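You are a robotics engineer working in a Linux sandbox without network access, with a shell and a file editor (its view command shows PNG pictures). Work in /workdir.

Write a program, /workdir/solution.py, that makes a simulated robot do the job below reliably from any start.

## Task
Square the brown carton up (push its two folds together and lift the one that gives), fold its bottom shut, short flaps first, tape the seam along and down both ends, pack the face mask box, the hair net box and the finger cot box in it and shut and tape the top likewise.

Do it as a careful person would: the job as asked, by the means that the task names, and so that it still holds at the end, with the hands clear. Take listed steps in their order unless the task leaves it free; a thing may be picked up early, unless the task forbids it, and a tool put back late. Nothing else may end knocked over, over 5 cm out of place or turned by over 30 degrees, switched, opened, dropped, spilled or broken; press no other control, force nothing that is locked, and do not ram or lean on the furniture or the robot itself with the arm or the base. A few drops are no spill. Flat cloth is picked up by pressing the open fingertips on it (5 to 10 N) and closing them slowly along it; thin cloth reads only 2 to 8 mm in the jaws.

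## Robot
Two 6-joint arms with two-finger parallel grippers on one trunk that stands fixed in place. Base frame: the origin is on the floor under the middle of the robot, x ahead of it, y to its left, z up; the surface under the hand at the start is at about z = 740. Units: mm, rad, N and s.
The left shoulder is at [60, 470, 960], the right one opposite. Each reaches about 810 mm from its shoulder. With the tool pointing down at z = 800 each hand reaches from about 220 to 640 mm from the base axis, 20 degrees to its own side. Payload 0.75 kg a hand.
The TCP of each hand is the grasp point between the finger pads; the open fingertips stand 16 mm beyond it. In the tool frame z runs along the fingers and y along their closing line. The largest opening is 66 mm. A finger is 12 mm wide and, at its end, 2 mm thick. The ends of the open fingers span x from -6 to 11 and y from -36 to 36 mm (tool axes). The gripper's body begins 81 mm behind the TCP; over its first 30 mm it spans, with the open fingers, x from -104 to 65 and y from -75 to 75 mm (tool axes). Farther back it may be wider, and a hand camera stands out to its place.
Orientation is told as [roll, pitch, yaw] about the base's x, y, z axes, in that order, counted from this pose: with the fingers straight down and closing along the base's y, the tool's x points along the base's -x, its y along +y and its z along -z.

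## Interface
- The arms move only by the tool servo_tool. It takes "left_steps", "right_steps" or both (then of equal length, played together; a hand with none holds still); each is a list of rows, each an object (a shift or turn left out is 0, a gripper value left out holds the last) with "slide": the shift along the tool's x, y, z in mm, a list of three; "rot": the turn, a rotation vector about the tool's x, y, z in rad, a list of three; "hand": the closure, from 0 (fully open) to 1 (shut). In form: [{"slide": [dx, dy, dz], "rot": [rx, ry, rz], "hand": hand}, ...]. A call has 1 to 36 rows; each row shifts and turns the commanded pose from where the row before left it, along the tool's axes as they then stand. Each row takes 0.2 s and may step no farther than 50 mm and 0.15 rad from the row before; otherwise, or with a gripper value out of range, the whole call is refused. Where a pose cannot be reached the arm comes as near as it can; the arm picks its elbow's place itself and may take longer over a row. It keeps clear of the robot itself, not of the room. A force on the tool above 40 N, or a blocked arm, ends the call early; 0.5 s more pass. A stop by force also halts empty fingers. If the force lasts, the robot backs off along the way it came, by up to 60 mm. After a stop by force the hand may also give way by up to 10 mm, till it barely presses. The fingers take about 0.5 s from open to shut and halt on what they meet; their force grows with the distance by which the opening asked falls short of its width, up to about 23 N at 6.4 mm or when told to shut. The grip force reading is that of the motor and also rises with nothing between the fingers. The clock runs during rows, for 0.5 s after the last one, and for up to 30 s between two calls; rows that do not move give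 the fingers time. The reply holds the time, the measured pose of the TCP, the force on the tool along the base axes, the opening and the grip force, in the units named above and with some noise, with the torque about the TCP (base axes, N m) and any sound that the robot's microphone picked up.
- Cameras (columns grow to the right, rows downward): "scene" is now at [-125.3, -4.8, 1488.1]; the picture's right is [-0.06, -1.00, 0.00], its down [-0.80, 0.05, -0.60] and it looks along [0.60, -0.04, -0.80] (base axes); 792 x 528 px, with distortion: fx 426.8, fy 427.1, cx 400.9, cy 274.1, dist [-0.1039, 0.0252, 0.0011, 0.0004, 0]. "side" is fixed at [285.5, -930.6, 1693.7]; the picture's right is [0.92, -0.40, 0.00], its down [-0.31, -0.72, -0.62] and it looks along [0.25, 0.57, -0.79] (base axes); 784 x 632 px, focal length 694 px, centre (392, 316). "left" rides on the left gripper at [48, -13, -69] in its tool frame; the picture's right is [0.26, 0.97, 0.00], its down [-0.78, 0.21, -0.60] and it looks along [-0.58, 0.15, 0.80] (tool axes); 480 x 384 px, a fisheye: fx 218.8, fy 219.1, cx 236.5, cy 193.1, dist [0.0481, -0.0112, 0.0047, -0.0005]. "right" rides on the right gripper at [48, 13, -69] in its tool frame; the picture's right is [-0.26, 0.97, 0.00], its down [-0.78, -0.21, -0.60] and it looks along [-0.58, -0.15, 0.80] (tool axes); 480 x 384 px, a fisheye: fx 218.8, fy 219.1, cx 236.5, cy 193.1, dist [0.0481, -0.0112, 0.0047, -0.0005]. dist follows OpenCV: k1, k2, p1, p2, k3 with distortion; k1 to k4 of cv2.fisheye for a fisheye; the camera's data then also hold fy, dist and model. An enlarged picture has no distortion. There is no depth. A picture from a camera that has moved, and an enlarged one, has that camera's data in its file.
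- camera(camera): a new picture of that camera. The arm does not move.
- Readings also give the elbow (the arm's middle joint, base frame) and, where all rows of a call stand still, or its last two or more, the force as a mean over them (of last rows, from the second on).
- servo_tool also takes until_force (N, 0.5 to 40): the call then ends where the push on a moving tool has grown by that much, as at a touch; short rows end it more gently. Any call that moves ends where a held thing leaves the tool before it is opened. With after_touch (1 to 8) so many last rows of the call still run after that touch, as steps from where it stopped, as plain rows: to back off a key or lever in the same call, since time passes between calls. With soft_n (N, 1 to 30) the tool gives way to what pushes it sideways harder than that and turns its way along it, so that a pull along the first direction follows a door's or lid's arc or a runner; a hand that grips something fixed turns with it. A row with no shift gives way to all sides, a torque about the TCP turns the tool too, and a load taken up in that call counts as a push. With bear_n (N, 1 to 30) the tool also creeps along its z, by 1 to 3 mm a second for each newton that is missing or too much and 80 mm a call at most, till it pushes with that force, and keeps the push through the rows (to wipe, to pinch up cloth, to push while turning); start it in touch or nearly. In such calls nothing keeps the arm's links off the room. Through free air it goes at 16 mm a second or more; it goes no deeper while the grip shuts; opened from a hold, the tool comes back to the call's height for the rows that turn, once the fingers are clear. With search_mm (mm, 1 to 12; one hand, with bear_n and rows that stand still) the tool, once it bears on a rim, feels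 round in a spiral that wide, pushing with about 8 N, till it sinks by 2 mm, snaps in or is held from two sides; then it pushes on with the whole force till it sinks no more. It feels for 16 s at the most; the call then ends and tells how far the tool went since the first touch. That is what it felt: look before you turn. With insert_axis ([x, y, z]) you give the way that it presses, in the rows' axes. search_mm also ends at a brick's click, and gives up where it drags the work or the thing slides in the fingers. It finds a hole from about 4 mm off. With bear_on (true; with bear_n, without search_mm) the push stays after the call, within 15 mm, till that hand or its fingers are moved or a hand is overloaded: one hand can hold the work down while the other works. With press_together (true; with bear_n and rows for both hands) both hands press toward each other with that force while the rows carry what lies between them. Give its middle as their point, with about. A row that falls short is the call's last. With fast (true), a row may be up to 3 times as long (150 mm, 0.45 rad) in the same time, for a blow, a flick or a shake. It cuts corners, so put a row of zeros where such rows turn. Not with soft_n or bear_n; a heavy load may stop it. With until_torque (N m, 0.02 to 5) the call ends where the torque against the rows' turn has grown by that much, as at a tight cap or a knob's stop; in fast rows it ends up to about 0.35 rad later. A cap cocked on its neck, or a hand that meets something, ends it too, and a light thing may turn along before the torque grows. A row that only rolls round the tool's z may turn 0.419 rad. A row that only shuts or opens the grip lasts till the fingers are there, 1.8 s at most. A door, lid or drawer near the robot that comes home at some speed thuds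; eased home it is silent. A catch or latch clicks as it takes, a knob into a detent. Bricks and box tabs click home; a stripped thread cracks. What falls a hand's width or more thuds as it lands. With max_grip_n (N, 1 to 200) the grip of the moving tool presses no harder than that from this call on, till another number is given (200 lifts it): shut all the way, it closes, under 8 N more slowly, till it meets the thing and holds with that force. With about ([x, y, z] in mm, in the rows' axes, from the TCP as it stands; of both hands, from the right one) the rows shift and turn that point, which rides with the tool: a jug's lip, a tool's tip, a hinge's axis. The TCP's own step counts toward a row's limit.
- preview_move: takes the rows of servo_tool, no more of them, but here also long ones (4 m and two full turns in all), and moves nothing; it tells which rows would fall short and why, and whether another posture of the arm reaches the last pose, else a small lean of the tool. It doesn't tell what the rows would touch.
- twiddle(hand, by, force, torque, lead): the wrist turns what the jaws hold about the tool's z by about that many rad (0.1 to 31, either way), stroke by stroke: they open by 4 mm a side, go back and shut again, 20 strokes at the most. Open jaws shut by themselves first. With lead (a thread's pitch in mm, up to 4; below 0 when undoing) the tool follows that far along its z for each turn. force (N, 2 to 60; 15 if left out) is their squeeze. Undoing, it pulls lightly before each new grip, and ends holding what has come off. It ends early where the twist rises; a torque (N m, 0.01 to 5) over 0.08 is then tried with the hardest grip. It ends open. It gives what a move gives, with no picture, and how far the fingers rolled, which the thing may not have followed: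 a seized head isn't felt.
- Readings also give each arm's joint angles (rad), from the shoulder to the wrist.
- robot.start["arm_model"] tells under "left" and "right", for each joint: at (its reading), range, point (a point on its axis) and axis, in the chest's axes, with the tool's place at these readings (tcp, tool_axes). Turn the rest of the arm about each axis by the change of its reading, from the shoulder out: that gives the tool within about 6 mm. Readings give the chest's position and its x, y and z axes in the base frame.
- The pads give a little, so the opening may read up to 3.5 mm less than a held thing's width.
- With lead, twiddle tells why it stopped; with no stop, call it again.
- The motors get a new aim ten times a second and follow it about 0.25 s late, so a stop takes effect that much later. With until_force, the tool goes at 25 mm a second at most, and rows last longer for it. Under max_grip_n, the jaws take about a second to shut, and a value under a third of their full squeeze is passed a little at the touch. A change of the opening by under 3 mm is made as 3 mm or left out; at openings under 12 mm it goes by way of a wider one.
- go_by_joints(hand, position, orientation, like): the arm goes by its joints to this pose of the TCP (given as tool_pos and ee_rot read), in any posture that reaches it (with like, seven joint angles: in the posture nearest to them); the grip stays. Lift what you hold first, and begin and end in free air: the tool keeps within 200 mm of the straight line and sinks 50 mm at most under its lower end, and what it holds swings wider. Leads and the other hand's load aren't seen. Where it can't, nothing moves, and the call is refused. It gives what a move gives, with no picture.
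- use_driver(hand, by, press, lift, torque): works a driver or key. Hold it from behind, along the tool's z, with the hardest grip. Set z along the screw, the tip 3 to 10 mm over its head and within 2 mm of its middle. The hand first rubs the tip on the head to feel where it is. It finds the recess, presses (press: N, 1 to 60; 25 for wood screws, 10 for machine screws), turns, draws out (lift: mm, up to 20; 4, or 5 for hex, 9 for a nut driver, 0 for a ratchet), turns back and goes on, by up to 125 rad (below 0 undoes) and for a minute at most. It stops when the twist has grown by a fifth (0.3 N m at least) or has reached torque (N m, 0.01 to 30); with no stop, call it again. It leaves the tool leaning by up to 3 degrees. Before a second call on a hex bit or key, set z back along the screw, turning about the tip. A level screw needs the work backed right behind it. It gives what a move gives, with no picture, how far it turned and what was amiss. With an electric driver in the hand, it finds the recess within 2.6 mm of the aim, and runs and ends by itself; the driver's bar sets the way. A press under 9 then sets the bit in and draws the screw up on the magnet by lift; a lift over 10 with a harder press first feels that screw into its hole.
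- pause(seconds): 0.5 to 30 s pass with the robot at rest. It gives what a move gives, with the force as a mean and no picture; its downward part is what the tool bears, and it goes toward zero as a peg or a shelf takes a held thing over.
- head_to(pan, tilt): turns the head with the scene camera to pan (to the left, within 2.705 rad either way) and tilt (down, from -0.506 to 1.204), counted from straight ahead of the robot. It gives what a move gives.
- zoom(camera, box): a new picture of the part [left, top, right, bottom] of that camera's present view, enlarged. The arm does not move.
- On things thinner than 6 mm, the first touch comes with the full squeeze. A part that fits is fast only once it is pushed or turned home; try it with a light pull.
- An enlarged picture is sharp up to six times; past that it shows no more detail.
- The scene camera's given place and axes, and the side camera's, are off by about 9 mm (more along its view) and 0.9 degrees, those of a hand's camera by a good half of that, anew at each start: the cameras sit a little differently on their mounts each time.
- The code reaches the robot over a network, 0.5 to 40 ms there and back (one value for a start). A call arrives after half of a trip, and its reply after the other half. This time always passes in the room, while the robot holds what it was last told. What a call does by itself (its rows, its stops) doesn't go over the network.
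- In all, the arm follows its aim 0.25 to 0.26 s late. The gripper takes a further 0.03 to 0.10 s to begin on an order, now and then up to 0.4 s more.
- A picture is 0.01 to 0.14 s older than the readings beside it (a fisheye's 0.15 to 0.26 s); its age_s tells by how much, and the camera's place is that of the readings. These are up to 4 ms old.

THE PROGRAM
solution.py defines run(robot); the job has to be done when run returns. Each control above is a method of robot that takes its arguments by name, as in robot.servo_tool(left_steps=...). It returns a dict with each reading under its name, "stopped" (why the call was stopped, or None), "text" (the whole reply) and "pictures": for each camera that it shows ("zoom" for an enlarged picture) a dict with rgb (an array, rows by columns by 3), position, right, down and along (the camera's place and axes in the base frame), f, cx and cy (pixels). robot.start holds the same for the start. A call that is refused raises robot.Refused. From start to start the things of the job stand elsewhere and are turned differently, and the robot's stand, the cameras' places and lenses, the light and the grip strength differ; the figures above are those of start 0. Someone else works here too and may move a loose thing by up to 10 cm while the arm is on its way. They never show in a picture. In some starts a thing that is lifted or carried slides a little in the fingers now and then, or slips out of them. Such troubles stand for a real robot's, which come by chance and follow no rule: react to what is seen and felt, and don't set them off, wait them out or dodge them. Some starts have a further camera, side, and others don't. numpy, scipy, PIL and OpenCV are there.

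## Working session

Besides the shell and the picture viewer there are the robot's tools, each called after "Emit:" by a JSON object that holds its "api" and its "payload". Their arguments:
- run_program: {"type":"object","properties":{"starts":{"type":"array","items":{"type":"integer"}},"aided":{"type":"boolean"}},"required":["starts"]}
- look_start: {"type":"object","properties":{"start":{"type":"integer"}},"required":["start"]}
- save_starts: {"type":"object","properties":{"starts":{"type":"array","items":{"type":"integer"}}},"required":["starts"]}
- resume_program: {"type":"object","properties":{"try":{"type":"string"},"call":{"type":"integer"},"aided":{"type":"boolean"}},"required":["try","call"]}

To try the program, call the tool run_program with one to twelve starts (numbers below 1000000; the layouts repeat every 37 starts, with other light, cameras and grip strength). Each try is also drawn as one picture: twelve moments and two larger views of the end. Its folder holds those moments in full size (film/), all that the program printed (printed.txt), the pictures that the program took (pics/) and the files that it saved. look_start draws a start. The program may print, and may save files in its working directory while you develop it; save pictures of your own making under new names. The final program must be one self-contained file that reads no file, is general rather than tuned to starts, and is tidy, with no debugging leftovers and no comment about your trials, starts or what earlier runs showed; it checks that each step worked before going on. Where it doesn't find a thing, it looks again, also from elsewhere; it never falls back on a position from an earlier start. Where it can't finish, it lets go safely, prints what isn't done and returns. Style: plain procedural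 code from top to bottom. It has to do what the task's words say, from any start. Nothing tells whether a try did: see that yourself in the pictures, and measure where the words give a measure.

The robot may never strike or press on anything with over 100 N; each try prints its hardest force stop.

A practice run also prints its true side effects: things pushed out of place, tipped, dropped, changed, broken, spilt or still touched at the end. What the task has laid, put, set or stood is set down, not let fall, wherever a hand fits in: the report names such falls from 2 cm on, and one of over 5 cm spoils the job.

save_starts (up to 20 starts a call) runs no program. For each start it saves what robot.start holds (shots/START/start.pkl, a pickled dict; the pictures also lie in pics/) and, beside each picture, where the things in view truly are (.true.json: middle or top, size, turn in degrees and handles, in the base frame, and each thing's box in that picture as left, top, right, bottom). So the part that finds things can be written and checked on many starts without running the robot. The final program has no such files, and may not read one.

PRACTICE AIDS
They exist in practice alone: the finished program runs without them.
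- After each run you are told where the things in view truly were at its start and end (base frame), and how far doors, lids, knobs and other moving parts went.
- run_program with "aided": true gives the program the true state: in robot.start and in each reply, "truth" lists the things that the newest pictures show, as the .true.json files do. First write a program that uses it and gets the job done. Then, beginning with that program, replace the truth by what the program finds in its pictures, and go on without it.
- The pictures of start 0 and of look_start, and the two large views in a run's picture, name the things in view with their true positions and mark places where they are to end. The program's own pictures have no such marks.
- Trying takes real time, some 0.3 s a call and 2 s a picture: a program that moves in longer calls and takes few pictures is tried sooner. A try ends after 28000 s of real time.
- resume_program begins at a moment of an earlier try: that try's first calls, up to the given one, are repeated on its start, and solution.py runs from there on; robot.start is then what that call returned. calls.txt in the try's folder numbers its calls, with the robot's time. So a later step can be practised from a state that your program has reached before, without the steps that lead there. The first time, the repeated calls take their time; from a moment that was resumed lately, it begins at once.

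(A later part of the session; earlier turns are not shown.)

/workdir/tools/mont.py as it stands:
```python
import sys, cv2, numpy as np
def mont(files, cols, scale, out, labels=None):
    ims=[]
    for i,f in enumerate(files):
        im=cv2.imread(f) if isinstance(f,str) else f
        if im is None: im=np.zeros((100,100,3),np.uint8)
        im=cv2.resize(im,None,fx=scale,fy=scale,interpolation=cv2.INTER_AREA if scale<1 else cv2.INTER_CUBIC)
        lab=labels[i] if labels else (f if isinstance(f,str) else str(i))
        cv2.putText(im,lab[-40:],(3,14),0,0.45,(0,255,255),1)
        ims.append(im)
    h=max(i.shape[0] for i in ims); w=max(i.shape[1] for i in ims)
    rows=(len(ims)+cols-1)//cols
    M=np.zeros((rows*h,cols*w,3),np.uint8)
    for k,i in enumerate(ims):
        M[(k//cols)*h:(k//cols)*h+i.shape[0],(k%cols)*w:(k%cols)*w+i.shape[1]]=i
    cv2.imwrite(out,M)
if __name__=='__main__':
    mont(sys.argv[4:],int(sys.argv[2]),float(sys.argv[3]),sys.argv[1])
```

```bash
cd /workdir && for f in e11 e12 e15 e16 e21 e22 e23 e25; do echo "#### $f"; cat dev/$f.py; done
```

```text
#### e11

def pad(p, R, d):
    return tip(p, R, (2.5, -33 * np.sign(R[:, 1] @ d), 16))


def tipz(h, d):
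    p, R = pose(h)
    return round((p + R @ vec(2.5, -width(h) / 2 * np.sign(R[:, 1] @ d), 16))[2], 1)


def wall():
    t = truth()
    return ' '.join('%s%s' % (n[:1], [int(v) for v in t[n]['centre']]) for n in ('left wall', 'back wall') if n in t) + ' a=%s' % (t['left wall']['now'] if 'left wall' in t else None)


def test(robot):
    begin(robot); use_cal(11)
    V = ((20, 10), (24, 10), (28, 8), (28, 12.5), (28, 10))
    for k, (phi, zr) in enumerate(V):
        t = truth('left wall')
        a = -unit(vec(*t['axis'][:2], 0)); e = np.cross(a, Z)
        L = vec(*t['pivot'][:2], TABLE) - e * 170
        RL, RR = frame(e * math.tan(math.radians(phi)) - Z, x=-a), frame(-e * 0.18 - Z, x=-a)
        l = lambda s, z: tip(L + e * (s - 2) + Z * z, RL)
        r = lambda s, z: pad(L + e * (410 + s) + Z * z, RR, -e)
        if k == 0:
            jump('left', arm_joints('left', *l(-20, 120))); jump('right', arm_joints('right', *r(20, 120)))
            move([l(-10, 25)], [r(10, 30)], grip={'left': 0, 'right': 66})
        move([l(-8, 5)], [r(8, zr + 4)], step=8)
        move([l(-6, 1)], [r(6, zr)], step=3, rest=1, push={'left': -Z * 2}); settle('right', within=1.0)
        move([l(0, 1)], [r(0, zr)], step=3, rest=1)
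        out = 'V %s %s tips %s %s:' % (phi, zr, tipz('left', e), tipz('right', -e))
        for F, lift in ((12, 0), (12, 12), (18, 12), (24, 12), (30, 12)):
            move([l(0, 1)], [r(0, zr + lift)], step=4, rest=2, push={'left': e * F - Z * 2, 'right': -e * F * 1.12})
            out += ' F%d a=%s' % (force('left')[1], truth('left wall')['now'])
            if truth('left wall')['now'] > 3:
                break
        print(out)
        if k == len(V) - 1:
            break
        move([l(0, 1)], [r(0, zr + 4)], rest=2, push={'left': e * 3, 'right': -e * 3})
        move([l(-8, 4)], [r(8, zr + 2)], rest=1, push={'left': e * 0, 'right': -e * 0})
    if truth('left wall')['now'] < 3:
        return
    def arc(deg, drop):
        c, s = math.cos(math.radians(deg)), math.sin(math.radians(deg))
        return r(170 * (c - 1) + (3.5 * s + drop * 0.18 if drop else 0), 3.5 + 170 * s - drop)
    strut = lambda deg, N: -N * (e * math.cos(math.radians(deg)) + Z * math.sin(math.radians(deg)))
    last = 6
    for deg, drop, N in ((20, 0, 10), (35, 7, 6), (50, 8, 4), (70, 8, 4)):
        move([l(0, 1)], [arc(d, drop) for d in np.linspace(last, deg, 4)[1:]], step=12, push={'left': -(strut(deg, N) @ e) * e - Z * 2, 'right': strut(deg, N)}); st('a%d %s' % (deg, wall()))
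        last = deg
    view(L + e * 150 + Z * 90, 150)
    go('left', l(-15, 10), l(-110, 80), push=np.zeros(3)); st('off ' + wall())
    for deg in (90, 105, 115, 105, 90):
        go('right', *[arc(d, 8) for d in np.linspace(last, deg, 4)[1:]], step=12, push=strut(deg, 4)); st('a%d %s' % (deg, wall()), ['right'])
        last = deg
    go('right', arc(90, -30), step=8, push=np.zeros(3), rest=3); st('free ' + wall())
    take(robot.pause(seconds=5)); st('wait ' + wall())
    view(L + e * 150 + Z * 90, 150)
#### e12

def pad(p, R, d):
    return tip(p, R, (2.5, -33 * np.sign(R[:, 1] @ d), 16))


cos, sin = lambda d: math.cos(math.radians(d)), lambda d: math.sin(math.radians(d))


def test(robot):
    restore(robot)
    c, C, th = true_carton()
    e = unit(C[:, 0] * vec(1, 1, 0)); a = np.cross(Z, e)
    L = c - e * (120 + 85 * cos(th)); L[2] = TABLE
    lean = lambda d, deg: frame(d * sin(deg) - Z * cos(deg), x=-a)
    at = lambda s, z: L + e * s + Z * z
    arc = lambda deg, s: pad(at(s + 240 + 170 * cos(deg), 4.5 + 170 * sin(deg)), lean(-e, 10), -e)
    strut = lambda deg, N: -N * (e * cos(deg) + Z * sin(deg))
    for deg, s, phi in ((60, 20, 30), (75, 40, 40), (93, 40, 44)):
        move([tip(at(s - 4, 2), lean(e, phi))], [arc(deg, s)], step=8, push={'left': e * (2 * cos(deg) + 1), 'right': strut(deg, 2)}); st('a%d %s' % (deg, cs()))
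    go('right', arc(93, 40), rest=1, push=strut(93, 9)); st('press ' + cs())
    L = L + e * 40
    V = lambda s, z, deg=65: pad(at(s, z), lean(e, deg), e + Z)
    go('left', tip(at(-18, 3), lean(e, 38)), tip(at(-30, 8), lean(e, 32)), tip(at(-30, 50), lean(e, 40)), tip(at(-30, 100), lean(e, 60)), V(-25, 135), push=np.zeros(3), step=20); st('off ' + cs())
    if true_carton()[2] < 80: raise Failed('fell')
    go('left', V(-7, 127), V(-6, 117), grip=66, step=8, rest=1, push=-Z * 3); st('on ' + cs())
    go('right', pad(at(245, 195), lean(-e, 10), -e), push=np.zeros(3), step=10)
    go('right', tip(at(275, 210), lean(-e, 45)), tip(at(275, 117), lean(-e, 90)), grip=60); st('away ' + cs())
    move([V(-3.5, 117)], [tip(at(243.5, 117), lean(-e, 90))], step=8, rest=1); st('near ' + cs())
    move([V(-3.5, 117)], [tip(at(243.5, 117), lean(-e, 90))], rest=2, push={'left': e * 8 - Z, 'right': -e * 8}); st('pinch ' + cs())
    go('left', V(-3.5, 117, 92), push=e * 8); st('flat ' + cs())
    view(at(120, 90), 150)
    P = at(120, 117)
    def hold(P, roll, skew=0):
        M = turn(e, -roll)
        K = turn(M @ a, skew)
        return [pad(P - e * 123.5, M @ lean(e, 92), M @ -Z * -1)], [tip(P + e * 123.5, K @ M @ lean(-e, 90))]
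    move(*hold(P + Z * 50, 0), step=15); st('up ' + cs())
    for roll, z in ((30, 90), (60, 90), (90, 60)):
        move(*hold(P + Z * z, roll)); st('r%d %s' % (roll, cs()))
    view(at(120, 150), 170)
    for skew in (-22, 0):
        move(*hold(P + Z * 60, 90, skew), spin=0.08, rest=2); st('k%d %s' % (skew, cs()))
#### e15

cos, sin = lambda d: math.cos(math.radians(d)), lambda d: math.sin(math.radians(d))


def test(robot):
    restore(robot)
    c, C, th = true_carton()
    e = unit(C[:, 0] * vec(1, 1, 0)); b = np.cross(e, Z)
    H = c - e * 121.75 + b * 47
    def on(phi, off=4, r=68, z=0):
        g = np.interp(phi, (0, 45, 90, 115), (0, 10, 35, 52))
        d, n = b * cos(phi) + e * sin(phi), -e * cos(phi) + b * sin(phi)
        return tip(H + d * r + n * off + Z * z, frame((e * cos(g) - b * sin(g)) * cos(12) - Z * sin(12), x=-Z))
    p, R = aim('left')
    go('left', (p - e * 60 + Z * 100, R)); glide([arm_joints('left', *on(0, 80, z=140), vec(1, .7, 1.8, 0, -.8, 0))]); go('left', on(0, 50), on(0, 20)); st('ready ' + cs())
    for top in (60, 90, 112):
        go('left', *[on(f) for f in np.linspace(0, top, 7)], step=15, rest=2); st('f%d %s' % (top, cs()), ['left'])
        view(H, 150)
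        go('left', *[on(f, 8) for f in np.linspace(top, 0, 7)[1:]], on(0, 20), step=20, rest=2); print('free', cs())
    take(robot.pause(seconds=10)); print('wait', cs())
    p, R = aim('right')
    go('right', (p + Z * 30, R), step=8, push=Z * 0, rest=3); print('let go', cs())
    view(H, 150)
#### e16

cos, sin = lambda d: math.cos(math.radians(d)), lambda d: math.sin(math.radians(d))


def easy(h, pose):
    return min((arm_joints(h, *pose, vec(0, 0, 0, 0, k * 9, 0)) for k in (1, -1)), key=lambda q: abs(q[3]) + abs(q[5]))


def test(robot):
    restore(robot)
    c, C, th = true_carton()
    e = unit(C[:, 0] * vec(1, 1, 0)); b = np.cross(e, Z)
    P = c + Z * 38 + e * 38 * cos(th)
    def hold(P, roll, gap=0, e=e):
        M = turn(e, -roll); b = np.cross(e, Z)
        return [tip(P - e * (124 + gap), M @ frame(e, x=-b))], [tip(P + e * (124 + gap), M @ frame(-e, x=-b))]
    l, r = hold(P + Z * 130, 0, 70)
    pl, Rl = aim('left'); pr, Rr = aim('right')
    move([(pl - e * 60 + Z * 120, Rl)], [(pr + e * 80 + Z * 50, Rr)])
    print(easy('left', l[0]).round(2), easy('right', r[0]).round(2))
    glide([easy('left', l[0])], [easy('right', r[0])], grip={'left': 60, 'right': 60})
    move(*hold(P, 0, 25)); settle('left', 'right')
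    move(*hold(P, 0, 0), step=8, rest=1); st('near ' + cs())
    move(*hold(P, 0, 0), rest=2, push={'left': e * 8, 'right': -e * 8}); st('pinch ' + cs())
    move(*hold(P + Z * 50, 0), step=15); st('up ' + cs())
    for roll, z in ((30, 90), (60, 90), (90, 60)):
        move(*hold(P + Z * z, roll)); print('r%d %s' % (roll, cs()))
    Q = vec(400, -160, P[2] + 60)
    move(*hold(Q, 90, 0, -Y), push={'left': -Y * 8, 'right': Y * 8})
    Q[2] += 881 - true_carton()[0][2]
    move(*hold(Q, 90, 0, -Y), step=10, rest=1); st('low ' + cs())
    move(*hold(Q, 90, 3, -Y), rest=2, push={'left': e * 0, 'right': e * 0})
    move(*hold(Q, 90, 60, -Y), step=8, rest=2); print('free ' + cs())
    take(robot.pause(seconds=3)); print('wait ' + cs())
    view(true_carton()[0], 170)
#### e21

def test(robot):
    restore(robot)
    c, C, th = true_carton()
    e = unit(C[:, 0] * vec(1, 1, 0)); a = np.cross(Z, e)
    pl, Rl = aim('left'); pr, Rr = aim('right')
    move([(pl - e * 100 + Z * 150, Rl)], [(pr + Z * 200, Rr)])
    F = c - (e * cos(th) + a * sin(th)) * 85 - a * 1.75
    c = F + a * 86.75
    RL = frame(e * cos(50) - Z * sin(50), x=-Z)
    gl = lambda back: tip(F - e * 35 + Z * 112 - RL[:, 2] * back - a * 2.5, RL)
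    def spot(n, phi, r, off):
        H = c + n * 121.75 + Z * 47 if abs(n @ e) > 0.5 else c + n * 86.75 + Z * 51
        return H + (Z * cos(phi) - n * sin(phi)) * r + (n * cos(phi) + Z * sin(phi)) * off
    def lean(n, g):
        return frame(-n * sin(g) - Z * cos(g), x=n)
    right = lambda phi, off, up=0: tip(spot(e, phi, 64, off) + Z * up, lean(e, np.interp(phi, (0, 90), (30, 0))))
    left = lambda phi, off, up=0: tip(spot(-e, phi, 64, off) + Z * up - a * 15, lean(-e, 54))
    glide([easy('left', gl(70))], [easy('right', right(0, 40, up=50))], grip={'right': 60, 'left': 30})
    go('left', gl(30)); settle('left'); go('left', gl(0), step=10, rest=1); jaws('left', 0); print('grip', short())
    go('right', right(0, 20))
    go('right', *[right(f, 4) for f in np.linspace(0, 105, 8)], step=12, rest=1); st('fold ' + short(), ['right'])
    go('right', *[right(f, 8) for f in (85, 65, 45)], step=20); print('free', short())
    RR = frame(-Z, x=e)
    def cage(h, tilt=0, opening=3.5):
        M = turn(e, tilt)
        return tip(c + a * 86.75 + Z * 51 + e * 62 + M @ (Z * h - a * (opening / 2 - 1.75)), M @ RR)
    go('right', (right(45, 8)[0] * vec(1, 1, 0) + Z * cage(105)[0][2], RR), cage(105), grip=30); settle('right')
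    go('right', cage(58), step=12, rest=1); jaws('right', 0); st('grip ' + short(), ['right'])
    jaws('left', 40); go('left', gl(80)); go('left', left(30, 30, up=40), left(30, 8), grip=16)
    go('left', *[left(f, 4) for f in np.linspace(40, 92, 6)], step=12, rest=2, push=-Z * 6); st('left ' + short(), ['left'])
    go('right', cage(58, 0, 24), grip=30, rest=2)
    go('right', cage(-6, 0, 24), step=8, rest=2, push=-Z * 4); st('cage ' + short(), ['right'])
    for t in (28, 56):
        go('right', *[cage(-6, t - k, 24) for k in (21, 14, 7, 0)], spin=0.07, rest=1, push=-Z * 6); st('t%d %s' % (t, short()), ['right'])
    view(c + Z * 80, 130)
    go('left', left(80, 8), left(80, 15), step=10, push=Z * 0, rest=1); print('L off', short())
    def back(phi, off, up=0, out=0):
        az = np.interp(phi, (45, 90), (15, 0))
        return tip(spot(a, phi, 56, off) - e * (62 + out) + Z * up, lean(-e * cos(az) + a * sin(az), 50))
    p, R = left(80, 15)
    go('left', (p - e * 30 + Z * 70, R), back(45, 15, 35, 20), back(45, 15), grip=0); settle('left'); print('L over', short())
    go('left', back(50, 3), step=6, rest=2, push=-(a + Z) * 3); st('L on ' + short(), ['left'])
    view(c + Z * 80, 130)
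    go('right', cage(20, 52, 20), step=8, push=Z * 0); print('R off', short())
    go('right', cage(110, 52, 20), step=15, rest=1); print('R out', short())
    go('left', *[back(f, 3) for f in (60, 70, 80, 90)], step=8, rest=2, push=-Z * 10); st('back ' + short(), ['left'])
    view(c + Z * 80, 130)
#### e22

def test(robot):
    restore(robot)
    c, C, th = true_carton()
    e = unit(C[:, 0] * vec(1, 1, 0)); a = np.cross(Z, e)
    c = c + (e * cos(th) + a * sin(th)) * 85 - a * 85
    def spot(n, phi, r, off):
        H = c + n * 121.75 + Z * 47 if abs(n @ e) > 0.5 else c + n * 86.75 + Z * 51
        return H + (Z * cos(phi) - n * sin(phi)) * r + (n * cos(phi) + Z * sin(phi)) * off
    def lean(n, g):
        return frame(-n * sin(g) - Z * cos(g), x=n)
    def nip(phi, out=0):
        return tip(spot(a, phi, 62, 0) - e * (98 + out), frame(e, x=a * sin(phi) - Z * cos(phi)))
    p, R = aim('left')
    go('left', (p + Z * 20, R), step=10, push=Z * 0)
    go('left', (p - e * 150 + Z * 90, R)); print(S['q']['left'].round(2)); q = easy('left', (nip(43, 120)[0] + Z * 60, nip(43)[1])); print(q.round(2)); glide([q]); go('left', nip(43, 70), nip(43, 35), grip=44); settle('left'); st('L near ' + short(), ['left'])
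    go('left', nip(43), step=10, rest=1); jaws('left', 0); st('L nip ' + short(), ['left'])
    view(c + Z * 80, 130)
    p, R = aim('right')
    go('right', (p - R[:, 2] * 25 + Z * 8, R), step=8, push=Z * 0); print('R off', short())
    go('right', (p - R[:, 2] * 70 + Z * 12, R), (p - R[:, 2] * 115 + Z * 25, R), step=15, rest=1); st('R out ' + short())
    go('left', *[nip(f) for f in (50, 60, 70, 78)], spin=0.08, rest=2); st('rolled ' + short(), ['left'])
    RP = frame(-Z, x=a)
    press = lambda phi, off, up=0: tip(spot(a, phi, 54, off) + e * 25 + Z * up, RP)
    glide(right=[easy('right', press(80, 10, 130))]); go('right', press(80, 15), grip=40); settle('right')
    go('right', press(80, 2), step=6, rest=1, push=-Z * 5); st('R on ' + short(), ['right'])
    jaws('left', 10); go('left', nip(78, 40), step=10); print('L out', short())
    go('right', press(90, 2), step=6, rest=1, push=-Z * 10); st('R down ' + short(), ['right'])
    view(c + Z * 80, 130)
    def front(phi, off, up=0, out=0):
        return tip(spot(-a, phi, 56, off) + a * 31 - e * (62 + out) + Z * up, lean(-e, 50))
    go('left', nip(60, 80), front(0, 14, 30, 90), front(0, 14), grip=60); settle('left'); st('L by ' + short(), ['left'])
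    for top in (30, 60, 90):
        go('left', *[front(f, 3) for f in (top - 20, top - 10, top)], step=10, rest=1); st('front %d ' % top + short(), ['left'])
    go('left', front(90, 2), rest=2, push=-Z * 16); st('straddle ' + short(), ['left'])
    go('right', press(90, 2, 60), step=10, rest=1, push=Z * 0); st('R away ' + short())
    view(c + Z * 80, 130)
#### e23

def test(robot):
    restore(robot)
    c, C, th = true_carton()
    e = unit(C[:, 0] * vec(1, 1, 0)); a = np.cross(Z, e)
    c = c + (e * cos(th) + a * sin(th)) * 85 - a * 85
    def spot(n, phi, r, off):
        H = c + n * 121.75 + Z * 47 if abs(n @ e) > 0.5 else c + n * 86.75 + Z * 51
        return H + (Z * cos(phi) - n * sin(phi)) * r + (n * cos(phi) + Z * sin(phi)) * off
    def lean(n, g):
        return frame(-n * sin(g) - Z * cos(g), x=n)
    def nip(phi, out=0):
        return tip(spot(a, phi, 62, 0) - e * (98 + out), frame(e, x=a * sin(phi) - Z * cos(phi)))
    out = lambda r: tip(spot(a, 43, r, -4) + e * 62, turn(e, 36) @ frame(-Z, x=e))
    go('right', out(10), step=8, spin=0.08, push=Z * 0, grip=40); print('R off', short())
    go('right', out(60), out(120), step=15, rest=1); st('R out ' + short())
    go('left', *[nip(f) for f in (50, 60, 70, 78)], spin=0.08, rest=2); st('rolled ' + short(), ['left'])
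    RP = frame(-Z, x=a)
    press = lambda phi, off, up=0: tip(spot(a, phi, 54, off) + e * 25 + Z * up, RP)
    glide(right=[easy('right', press(80, 10, 130))]); go('right', press(80, 15), grip=40); settle('right')
    go('right', press(80, 2), step=6, rest=1, push=-Z * 5); st('R on ' + short(), ['right'])
    jaws('left', 10); go('left', nip(78, 40), step=10); print('L out', short())
    go('right', press(90, 2), step=6, rest=1, push=-Z * 10); st('R down ' + short(), ['right'])
    def front(phi, off, up=0, out=0):
        return tip(spot(-a, phi, 56, off) + a * 31 - e * (62 + out) + Z * up, lean(-e, 50))
    go('left', nip(60, 80), front(0, 28, 30, 130), front(0, 28, 30, 75), front(0, 28), grip=60); st('L by ' + short(), ['left'])
    for top in (30, 60, 90):
        go('left', *[front(f, 3) for f in (top - 20, top - 10, top)], step=10, rest=1); st('front %d ' % top + short(), ['left'])
    go('left', front(90, 2), rest=2, push=-Z * 16); st('straddle ' + short(), ['left'])
    go('right', press(90, 2, 60), step=10, rest=1, push=Z * 0); st('R away ' + short())
    view(c + Z * 80, 130)
    TH = 62
    S['RG'] = RG = frame(vec(cos(TH), 0, -sin(TH)), y=-Y)
    S['PG'] = PG = vec(-120 + 16 * cos(TH), -27, -12 * sin(TH))
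    g = vec(406.5, -540, 769) + PG
    go('right', (vec(380, -380, 1020), RP))
    q = easy('right', (g + 120 * Z, RG)); print(q.round(2)); glide(right=[q], grip={'right': 60})
    go('right', (g + 45 * Z, RG), rest=2); settle('right')
    go('right', (g, RG), step=10, rest=2); settle('right'); jaws('right', 0); st('grip %s' % (in_hand(),), ['right'])
    S['load']['right'] = (0.45, RG.T @ -PG)
    go('right', (g + 40 * Z, RG), step=8, rest=2); st('lift %s' % (in_hand(),), ['right'])
    go('right', (g + 150 * Z + X * 60, RG), step=15, rest=2); st('lift %s' % (in_hand(),), ['right'])
    view(vec(400, -550, 850), 150)
    print(short())
#### e25

def test(robot):
    restore(robot)
    c, C, th = true_carton()
    e = unit(C[:, 0] * vec(1, 1, 0)); a = np.cross(Z, e)
    c = c - (e * cos(th) + a * sin(th)) * 85 + a * 85
    def spot(n, phi, r, off):
        H = c + n * 121.75 + Z * 47 if abs(n @ e) > 0.5 else c + n * 86.75 + Z * 51
        return H + (Z * cos(phi) - n * sin(phi)) * r + (n * cos(phi) + Z * sin(phi)) * off
    def lean(n, g):
        return frame(-n * sin(g) - Z * cos(g), x=n)
    def front(phi, off):
        return tip(spot(-a, phi, 64, off) + a * 31 - e * 72, lean(-e, 50))
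    go('left', front(0, 6), step=10)
    for top in (10, 30, 50, 70, 90):
        go('left', *[front(f, 2) for f in (top - 10, top)], step=8, rest=1, push=(a * cos(top) - Z * sin(top)) * 6.5); st('front %d ' % top + short(), ['left'])
    go('left', front(90, 2), rest=2, push=-Z * 16); st('straddle ' + short(), ['left'])
    p, R = aim('right')
    go('right', (p + Z * 60, R), step=10, rest=1, push=Z * 0); st('R away ' + short())
    view(c + Z * 80, 130)
    TH = 72
    S['RG'] = RG = frame(vec(cos(TH), 0, -sin(TH)), y=Y)
    S['PG'] = PG = vec(-120 + 16 * cos(TH), -27, -10 * sin(TH))
    g = vec(406.5, -540, 769) + PG
    go('right', (vec(380, -380, 1020), R))
    q = easy('right', (g + 120 * Z, RG)); print(q.round(2)); glide(right=[q], grip={'right': 60})
    go('right', (g + 45 * Z, RG), rest=2); settle('right')
    go('right', (g, RG), step=10, rest=2); settle('right'); jaws('right', 0); st('grip %s' % (in_hand(),), ['right'])
    S['load']['right'] = (0.45, RG.T @ -PG)
    go('right', (g + 40 * Z, RG), step=8, rest=2); st('lift %s' % (in_hand(),), ['right'])
    go('right', (g + 200 * Z + X * 60, RG), step=15, rest=2); st('lift %s' % (in_hand(),), ['right'])
    view(vec(400, -550, 850), 150)
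    print(short())
```

```bash
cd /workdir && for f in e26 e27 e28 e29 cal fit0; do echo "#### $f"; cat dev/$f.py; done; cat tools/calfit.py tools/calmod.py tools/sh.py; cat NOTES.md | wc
```

```text
#### e26

def test(robot):
    restore(robot)
    c, e, a = stand()
    print(in_hand(True), in_hand()); S['load']['right'] = (0.45, S['RG'].T @ -S['PG'])
    t = -e
    top = c[2] + 52.75
    at = lambda s, h, lam: held(c * vec(1, 1, 0) + t * s + Z * (top + h), gunframe(t, lam))
    p, R = aim('right')
    go('right', (p + Z * 100 + Y * 60, R))
    q = arm_joints('right', *at(-185, -35, 3), vec(0, 0, 0, 0, 9, 0)); print(S['q']['right'].round(2), q.round(2))
    glide(right=[q], pace=0.06, rest=2); view(c + e * 150 + Z * 80, 170); print(in_hand(True)); 
    go('right', at(-160, -45, 3), step=10, rest=2); settle('right'); st('near %s' % (in_hand(),), ['right'])
    look = lambda tag, s=-120: (view(c + t * s + Z * 45, 75), st('%s %s %s' % (tag, roller(), short()[:22]), ['right']))
    look('near')
    go('right', at(-135.5, -45, 3), step=5, rest=2, push=t * 4); look('wall')
    go('right', at(-135.5, -10, 3), step=6, rest=2); look('up')
    go('right', *[at(-123.5 - 12 * cos(k), 12 * sin(k), 3) for k in (0, 45, 90)], step=5, rest=2, push=-Z * 5); look('edge')
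    go('right', at(-40, 12, 3), step=8, rest=2); look('top', -80)
#### e27

def test(robot):
    restore(robot)
    c, e, a = stand()
    t = -e
    top = c[2] + 52.75
    at = lambda s, h, lam: held(c * vec(1, 1, 0) + t * s + Z * (top + h), gunframe(t, lam))
    def look(tag, s=-120):
        view(c + t * s + Z * 60, 60, 'scene'); view(c + t * s + Z * 45, 90); st('%s %s %s %s' % (tag, roller(), in_hand(), short()[:18]), ['right'])
    look('start')
    go('right', at(-135.5, 25, 3), step=5, rest=2, push=t * 2); look('high')
    go('right', at(-112, 25, 3), step=5, rest=2); look('over')
    go('right', at(-105, 12, 3), step=5, rest=2, push=t * 3 - Z * 4); look('down')
    go('right', at(-30, 12, 3), step=6, rest=2); look('top', -80)
#### e28

def test(robot):
    restore(robot)
    c, e, a = stand()
    t = -e
    top = c[2] + 52.75
    at = lambda s, h, lam: held(c * vec(1, 1, 0) + t * s + Z * (top + h), gunframe(t, lam))
    def look(tag, s=-20):
        view(c + t * s + Z * 70, 90, 'scene'); st('%s %s %s' % (tag, roller(), short()[:44]), ['right'])
    go('right', at(20, 12, 3), step=6, rest=2); look('more')
    p, R = aim('left')
    go('left', (p, R), rest=2, push=Z * 0); go('left', (p + Z * 15, R), step=5, rest=2); look('L up')
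    go('left', (p + Z * 80 + t * 150, R), rest=2); look('L away')
    go('right', at(20, 30, 3), step=5, rest=2, push=Z * 0); look('lift 18')
    go('right', at(40, 70, 3), step=5, rest=2); look('lift 58')
    go('right', at(60, 100, 3), step=5, rest=2); look('lift 88')
#### e29

def test(robot):
    restore(robot)
    c, e, a = stand()
    t = -e
    top = c[2] + 52.75
    S['point'] = {'right': S['RG'].T @ (ROLLER - S['PG'])}
    at = lambda s, h, lam: held(c * vec(1, 1, 0) + t * s + Z * (top + h), gunframe(t, lam))
    def look(tag, s=-120):
        st('%s %s %s T%s' % (tag, in_hand()[2:], short()[:18], S['last']['right_ft_torque']), ['right'])
    go('right', at(-145, -25, 25), step=8, rest=2); view(c + Z * 30 - t * 150, 100, 'scene'); look('free')
    for d in (5, 15, 22, 29, 36, 43):
        go('right', at(-135.5 + d, -25, 25), step=4, rest=2); look('d%d' % d)
    go('right', at(-135.5 + 43, -60, 25), step=4, rest=2); look('down')
    go('right', at(-135.5 + 43, -10, 25), step=4, rest=2); look('up')
    go('right', at(-160, -5, 25), step=8, rest=2); look('off')
    go('right', at(-150, 50, -20), step=8, rest=2); look('off')
    view(c + Z * 30 - t * 100, 100)
#### cal
def run(robot):
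    begin(robot)
    T = {t['name']: t for t in robot.start['truth']}
    lw, bw = vec(*T['brown carton left wall']['centre']), vec(*T['brown carton back wall']['centre'])
    c = lw + unit(bw - lw) * 120
    rng = np.random.default_rng(int(c[0]))
    park = {'left': (vec(260, 520, 1080), DOWN), 'right': (vec(200, -720, 1080), DOWN)}
    data = []
    for h in HANDS:
        jump(h, *park[h])
    for h in HANDS:
        Q = []
        while len(Q) < 36:
            p = c + vec(*rng.uniform(-170, 170, 2), rng.uniform(170, 330))
            z = unit(unit(c - p) + rng.normal(0, .3, 3))
            R = frame(z, y=rng.normal(0, 1, 3))
            cam = p + R @ vec(48, 0, -69)
            if np.dot(R @ vec(-.3, 0, .95), unit(c - cam)) < .95 or z[2] > -.3 or p[0] < 230:
                continue
            q = arm_joints(h, p, R, vec(0, 0, 0, *rng.uniform(-1.5, 1.5, 3)))
            if q is None or (q < LIMITS[:, 0] + .1).any() or (q > LIMITS[:, 1] - .1).any() or q[2] < .35:
                continue
            Q.append(q)
        q = joints(h)
        while Q:
            q = Q.pop(int(np.argmin([np.abs(q - k).sum() for k in Q])))
            try:
                jump(h, *arm_points(h, q)[3:], like=q)
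            except robot.Refused as e:
                print('refused', str(e)[:80])
                continue
            take(robot.pause(seconds=0.5))
            pic = snap(h)
            data.append((h, joints(h), pose(h), force(h), pic))
        jump(h, *park[h])
    pickle.dump((data, T, robot.start['arm_model'], snap('scene')), open('cal.pkl', 'wb'))
#### fit0
LONG, SHORT, HALF, FLAP, CARD = 240.0, 170.0, 51.0, 86.0, 3.5


def slab(centre, axes, half):
    return np.asarray(centre, float), np.asarray(axes, float), np.asarray(half, float)


def carton_slabs(shear, folds=np.zeros(8)):
    """Walls and flaps in the carton's own axes: x along the long walls, z from bottom to top, origin in the middle."""
    d = vec(math.cos(math.radians(shear)), math.sin(math.radians(shear)), 0)
    parts = []
    for k, (along, across, length, half) in enumerate(((X, -d * SHORT, LONG, HALF), (d, X * LONG, SHORT, HALF - 4), (-X, d * SHORT, LONG, HALF), (-d, -X * LONG, SHORT, HALF - 4))):
        out = np.cross(along, Z)
        mid = across / 2 + out * CARD / 2
        parts.append(slab(mid, [along, Z, out], [length / 2, half, CARD / 2]))
        for e, end in enumerate((-1, 1)):
            a = math.radians(folds[4 * e + k])
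            up = end * Z * math.cos(a) - out * math.sin(a)
            parts.append(slab(mid + end * half * Z + up * FLAP / 2, [along, up, np.cross(along, up)], [length / 2 - 4, FLAP / 2, CARD / 2]))
    return parts


def placed(parts, p, R):
    return [(p + R @ c, A @ R.T, h) for c, A, h in parts]


EDGES = [(ax, s, t) for ax in range(3) for s in (-1, 1) for t in (-1, 1)]


def edge_layout(parts, gap):
    """For each sample on the slabs' edges: its slab, its place in that slab and the edge's axis."""
    rows = []
    for i, (c, A, h) in enumerate(parts):
        for ax, s, t in EDGES:
            n = int(2 * h[ax] / gap)
            for k in range(n):
                rows.append([i, ax, *np.roll([(k + 0.5) / n * 2 - 1, s, t], ax)])
    rows = np.array(rows)
    return rows[:, 0].astype(int), rows[:, 1].astype(int), rows[:, 2:]


def edge_points(parts, layout):
    i, ax, local = layout
    C, A, H = (np.array(v)[i] for v in zip(*parts))
    return C + np.einsum('ni,nij->nj', local * H, A), A[np.arange(len(i)), ax]


def hits(parts, eye, d):
    """Distance along each ray to the nearest slab, infinite where it meets none."""
    C, A, H = (np.array(v) for v in zip(*parts))
    o = np.einsum('mij,mj->mi', A, eye - C)
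    e = np.einsum('mij,nj->nmi', A, d) + 1e-12
    a, b = (-H - o) / e, (H - o) / e
    near, far = np.minimum(a, b).max(-1), np.maximum(a, b).min(-1)
    return np.where((near < far) & (near > 0), near, np.inf).min(1)


def outline(parts, layout, pic):
    """Samples on the silhouette, with their pixels and outward normals."""
    P, T = edge_points(parts, layout)
    eye = pic['position']
    side = np.cross(P - eye, T)
    side /= np.linalg.norm(side, axis=1, keepdims=True) + 1e-9
    free = [np.isinf(hits(parts, eye, P + side * s - eye)) for s in (0.3, -0.3)]
    side[free[1]] *= -1
    keep = (free[0] != free[1]) & np.isinf(hits(parts, eye, P + side * 6 - eye)) & ((P - eye) @ pic['along'] > 20)
    u = project(pic, P)
    t = project(pic, P + T) - u
    n = np.column_stack([-t[:, 1], t[:, 0]]) / (np.linalg.norm(t, axis=1, keepdims=True) + 1e-9)
    n *= np.sign(((project(pic, P + side) - u) * n).sum(1))[:, None]
    h, w = pic['rgb'].shape[:2]
    keep &= (u[:, 0] > 3) & (u[:, 0] < w - 4) & (u[:, 1] > 3) & (u[:, 1] < h - 4)
    return np.flatnonzero(keep), u[keep], n[keep]


def sample(image, uv):
    return cv2.remap(image, uv[..., 0].astype(np.float32), uv[..., 1].astype(np.float32), cv2.INTER_LINEAR, borderMode=cv2.BORDER_REPLICATE)


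def brown_maps(pic):
    rgb = cv2.GaussianBlur(pic['rgb'].astype(np.float32), (0, 0), 0.8)
    r, g, b = np.moveaxis(rgb, -1, 0)
    return (r - b) / (r + g + b + 40), rgb.mean(-1)


def seek_edges(maps, u, n, reach):
    """Along each normal, the nearest good step from card to something pale; NaN where there is none."""
    s = np.arange(-reach - 7, reach + 7.1, 0.5)
    uv = u[:, None] + n[:, None] * s[None, :, None]
    warm, light = sample(maps[0], uv), sample(maps[1], uv)
    k = np.arange(14, len(s) - 14)
    step = warm[:, k - 3] - warm[:, k + 3]
    good = (warm[:, k - 10] - warm[:, k + 12] > 0.05) & (light[:, k + 12] > 0.62 * light[:, k - 10]) & (warm[:, k - 10] < 0.3)
    score = np.where(good, step * np.exp(-0.5 * (s[k] / reach) ** 2), 0)
    best = score.argmax(1)
    rows = np.arange(len(u))
    a, b, c = (step[rows, np.clip(best + j, 0, len(k) - 1)] for j in (-1, 0, 1))
    fine = np.clip(0.25 * (a - c) / np.minimum(a - 2 * b + c, -1e-6), -0.5, 0.5)
    return np.where(score[rows, best] > 0.025, s[k][best] + fine, np.nan)


def moved(pic, x):
    """A camera shifted by x[:3] and turned about itself by x[3:] degrees."""
    R = rotm(np.radians(x[3:6]))
    return dict(pic, position=pic['position'] + x[:3], **{k: R @ pic[k] for k in ('right', 'down', 'along')})


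def fit_camera(pic, parts, x=np.zeros(6), reaches=(45, 30, 18, 10, 6, 4, 3)):
    layout = edge_layout(parts, 10)
    maps = brown_maps(pic)
    P = edge_points(parts, layout)[0]
    for reach in reaches:
        i, u, n = outline(parts, layout, moved(pic, x))
        d = seek_edges(maps, u, n, reach)
        ok = ~np.isnan(d)
        i, u, n = i[ok], (u + n * d[:, None])[ok], n[ok]
        f = lambda x: np.r_[((project(moved(pic, x), P[i]) - u) * n).sum(1), x[:3] / 15 * reach / 8, x[3:] / 5 * reach / 8]
        r = least_squares(f, x, loss='cauchy', f_scale=reach / 4, max_nfev=15)
        x = r.x
    res = r.fun[:len(i)]
    return x, r.jac.T @ r.jac, (np.abs(res) < 1).sum(), len(ok), np.median(np.abs(res)), u
import pickle,sys,time
exec(open('/workdir/tools/pic.py').read()); exec(open('/workdir/dev/fit0.py').read()); exec(open('/workdir/tools/mont.py').read().split("if __name")[0])
def flat_parts(T):
    lw=vec(*T['brown carton left wall']['centre']); bw=vec(*T['brown carton back wall']['centre'])
    e=unit((bw-lw)*[1,1,0]); c=lw+e*120; c[2]=746.9
    return placed(carton_slabs(2.3),c,np.column_stack([e,Z,np.cross(e,Z)]))
if __name__=='__main__':
  for r in sys.argv[1:]:
    D,T,_,_=pickle.load(open(f'runs/{r}/cal.pkl','rb')); parts=flat_parts(T); out=[]; ims=[]; t0=time.time()
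    for k,(h,q,ps,F,pic) in enumerate(D):
        for key in ('position','right','down','along'): pic[key]=np.array(pic[key],float)
        x,H,n,m,med,u=fit_camera(pic,parts)
        out.append((h,q,ps,{a:b for a,b in pic.items() if a!='rgb'},x,H,n,m,med))
        if k%9==0: print(k,h,q.round(1),x.round(1),n,m,round(med,2),np.sqrt(np.diag(np.linalg.inv(H))).round(1))
        if k%12==0:
            im=pic['rgb'][:,:,::-1].copy(); i,uu,nn=outline(parts,edge_layout(parts,10),moved(pic,x))
            for a in uu: cv2.circle(im,tuple(int(v) for v in a.round()),1,(0,255,0),-1)
            for a in u: im[int(round(a[1]))%384,int(round(a[0]))%480]=(0,0,255)
            ims.append(im)
    print(time.time()-t0); pickle.dump(out,open(f'runs/{r}/calfit.pkl','wb')); mont(ims,3,1,'view/m.png')
import pickle,sys
exec(open('/workdir/tools/pic.py').read())
np.set_printoptions(suppress=True,linewidth=160)
def axes(hand,q):
    s=-SIDE[hand]; sh=vec(60,470*SIDE[hand],960); R0=rotm(Z*s*q[0]); R1=R0@rotm(Y*q[1]); el=sh+R1@vec(59.55,0,300)
    R2=R1@rotm(Y*(q[2]-math.pi/2)); wr=el+R2@vec(300,0,0); R3=R2@rotm(X*s*q[3]); R4=R3@rotm(Y*q[4])
    return [Z*s,R0[:,1],R0[:,1],R2[:,0]*s,R3[:,1],R4[:,0]*s],[sh,sh,el,wr,wr,wr]
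def grav(hand,q):
    A,P=axes(hand,q); sh,el,wr,p,R=arm_points(hand,q)
    M=[(0.8,sh*.3+el*.7,1),(0.73,el*.45+wr*.55,2),(0.12,wr+R[:,2]*45,4),(0.6,p+R@vec(-10,0,-100),5)]
    return np.array([sum(np.dot(A[j],np.cross(c-P[j],-Z*9.81*m)) for m,c,k in M if k>=j)/1000 for j in range(6)])
def test(rows,terms,show=True):
    h=rows[0][0]; G=np.array([grav(h,r[1]) for r in rows])
    feats=[terms(r[1],g) for r,g in zip(rows,G)]; n=feats[0].shape[1]
    def res(x,raw=False):
        out=[]
        for r,F in zip(rows,feats):
            _,q,ps,pic,xm,H=r[:6]
            p0,R0=arm_points(h,q)[3:]; p,R=arm_points(h,q+np.radians(F@x[6:]))[3:]
            cl=ps[1].T@(pic['position']-ps[0]); dR=R@R0.T
            e=np.r_[(p-p0)+dR@ps[1]@(cl+x[:3])-ps[1]@cl, np.degrees(rotv(dR@ps[1]@rotm(np.radians(x[3:6]))@ps[1].T))]-xm
            L=np.linalg.cholesky(np.linalg.inv(np.linalg.inv(H)*.15+np.diag([.3,.3,.3,.005,.005,.005])))
            out.append(e if raw else L.T@e)
        return np.array(out) if raw else np.r_[np.ravel(out),x[:3]/4,x[3:6]/.5,x[6:]/3]
    r=least_squares(res,np.zeros(6+n),loss='soft_l1'); e=res(r.x,True)
    if show: print(h,'cost %.0f'%r.cost,'mount',r.x[:6].round(1),'par',r.x[6:].round(2),'med',np.median(np.abs(e),0).round(2))
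    return r.x,e,G
if __name__=='__main__':
  for run in sys.argv[1:]:
    D=pickle.load(open(f'runs/{run}/calfit.pkl','rb'))
    for h in HANDS:
        rows=[r for r in D if r[0]==h and r[6]>60 and r[6]>.75*r[7]]; print(run,len(rows))
        test(rows,lambda q,g:np.eye(6))
        test(rows,lambda q,g:np.c_[np.eye(6),np.diag(g)[:,1:]])
        test(rows,lambda q,g:np.c_[np.eye(6),np.diag(g)[:,1:],np.diag(np.tanh(g/.03))[:,3:]])
import glob,cv2,sys
exec(open('/workdir/tools/mont.py').read().split("if __name__")[0])
run,cols,w=sys.argv[1],int(sys.argv[2]),int(sys.argv[3])
fs=[f for f in sorted(glob.glob(f'/workdir/runs/{run}*/pics/*.png')) if not f.split('/')[-1].startswith('000') and (len(sys.argv)<5 or any(k in f.split('/')[-1] for k in sys.argv[4:]))]
ims=[cv2.imread(x) for x in fs]
mont([cv2.resize(i,(w,int(w*i.shape[0]/i.shape[1])),interpolation=cv2.INTER_AREA) for i in ims],cols,1,'/workdir/view/m.png',[f.split('/')[-1] for f in fs]); print(len(fs))
     42    1529    8891
```

```bash
cd /workdir; cat tools/lay.py tools/pic.py tools/top.py; nproc; free -g | head -2
```

```text
import json,glob,numpy as np,math
def layout(n):
    T={}
    for f in glob.glob(f'/workdir/shots/{n}/pics/*.true.json'):
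        for t in json.load(open(f))['things']: T[t['name'].replace('brown carton ','')]=t
    return T
if __name__=='__main__':
    for n in range(37):
        T=layout(n)
        ins=T.get('inside'); lw=T.get('left wall')
        s='%2d'%n
        if lw:
            o=np.array(lw['pivot'][:2]); a=-np.array(lw['axis'][:2]); b=np.array([-a[1],a[0]])
            c=o-b*35
            s+=' c(%d,%d) up %d'%(*c,math.degrees(math.atan2(a[1],a[0])))
        for k,nm in (('order tray','tray'),('red tape gun','gun'),('face mask box','fm'),('finger cot box','fc')):
            if k in T: s+=' %s(%d,%d)%d'%(nm,*T[k]['centre'][:2],T[k]['yaw'])
        for k in T:
            if 'tub' in k or 'leaf' in k or 'basket' in k: s+=' %s(%d,%d)'%(k[-4:],*T[k]['centre'][:2])
        print(s)
import json, cv2, numpy as np, sys
sys.path.insert(0,'/workdir')
exec(open('/workdir/dev/base.py').read())
def load(f):
    p=json.load(open(f.replace('.png','.json')))
    for k in ('position','right','down','along','dist'):
        if k in p: p[k]=np.array(p[k],float)
    p['rgb']=cv2.imread(f)[:,:,::-1].copy()
    return p
def rect(p,o,u,v,su,sv,res=0.4,grid=20):
    a=np.arange(su[0],su[1],res); b=np.arange(sv[1],sv[0],-res)
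    P=np.asarray(o,float)+a[None,:,None]*np.asarray(u,float)+b[:,None,None]*np.asarray(v,float)
    m=project(p,P).astype(np.float32)
    im=cv2.remap(p['rgb'][:,:,::-1].copy(),m[...,0],m[...,1],cv2.INTER_CUBIC)
    if grid:
        ov=im.copy()
        for g in range(int(np.ceil(su[0]/grid))*grid,int(su[1]),grid):
            x=int((g-su[0])/res); cv2.line(ov,(x,0),(x,im.shape[0]),(0,255,0),1); cv2.putText(im,str(g),(x+2,12),0,0.35,(0,255,255),1); cv2.putText(ov,str(g),(x+2,12),0,0.35,(0,255,255),1)
        for g in range(int(np.ceil(sv[0]/grid))*grid,int(sv[1]),grid):
            y=int((sv[1]-g)/res); cv2.line(ov,(0,y),(im.shape[1],y),(0,255,0),1); cv2.putText(im,str(g),(2,y-2),0,0.35,(0,255,255),1); cv2.putText(ov,str(g),(2,y-2),0,0.35,(0,255,255),1)
        im=cv2.addWeighted(im,0.7,ov,0.3,0)
    return im
import sys,pickle,cv2,numpy as np
N={}; exec(open('/workdir/dev/base.py').read(),N)
exec(open('/workdir/tools/mont.py').read().split("if __name__")[0])
def top(pic,z=740,k=2.5):
    ys,xs=np.meshgrid(np.arange(450,-850,-k),np.arange(900,50,-k))
    uv=N['project'](pic,np.stack([xs,ys,xs*0+z],-1)).astype(np.float32)
    im=cv2.remap(pic['rgb'][...,::-1].copy(),uv[...,0],uv[...,1],cv2.INTER_LINEAR)
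    px=lambda x,y:(int((450-y)/k),int((900-x)/k))
    for r in (600,700): cv2.circle(im,px(60,470),int(r/k),(0,255,0),1)
    cv2.circle(im,px(60,-470),int(600/k),(0,0,255),1)
    for x in range(100,900,100):
        for y in range(-800,500,100): cv2.circle(im,px(x,y),2 if (y==0 or x==400) else 1,(255,0,0),-1)
    return im
if __name__=='__main__':
    ns=[int(a) for a in sys.argv[1:]]
    mont([top(pickle.load(open(f'/workdir/shots/{n}/start.pkl','rb'))['pictures']['scene']) for n in ns],3,1,'/workdir/view/m.png',[str(n) for n in ns])
2
               total        used        free      shared  buff/cache   available
Mem:               3           0           3           0           0           3
```

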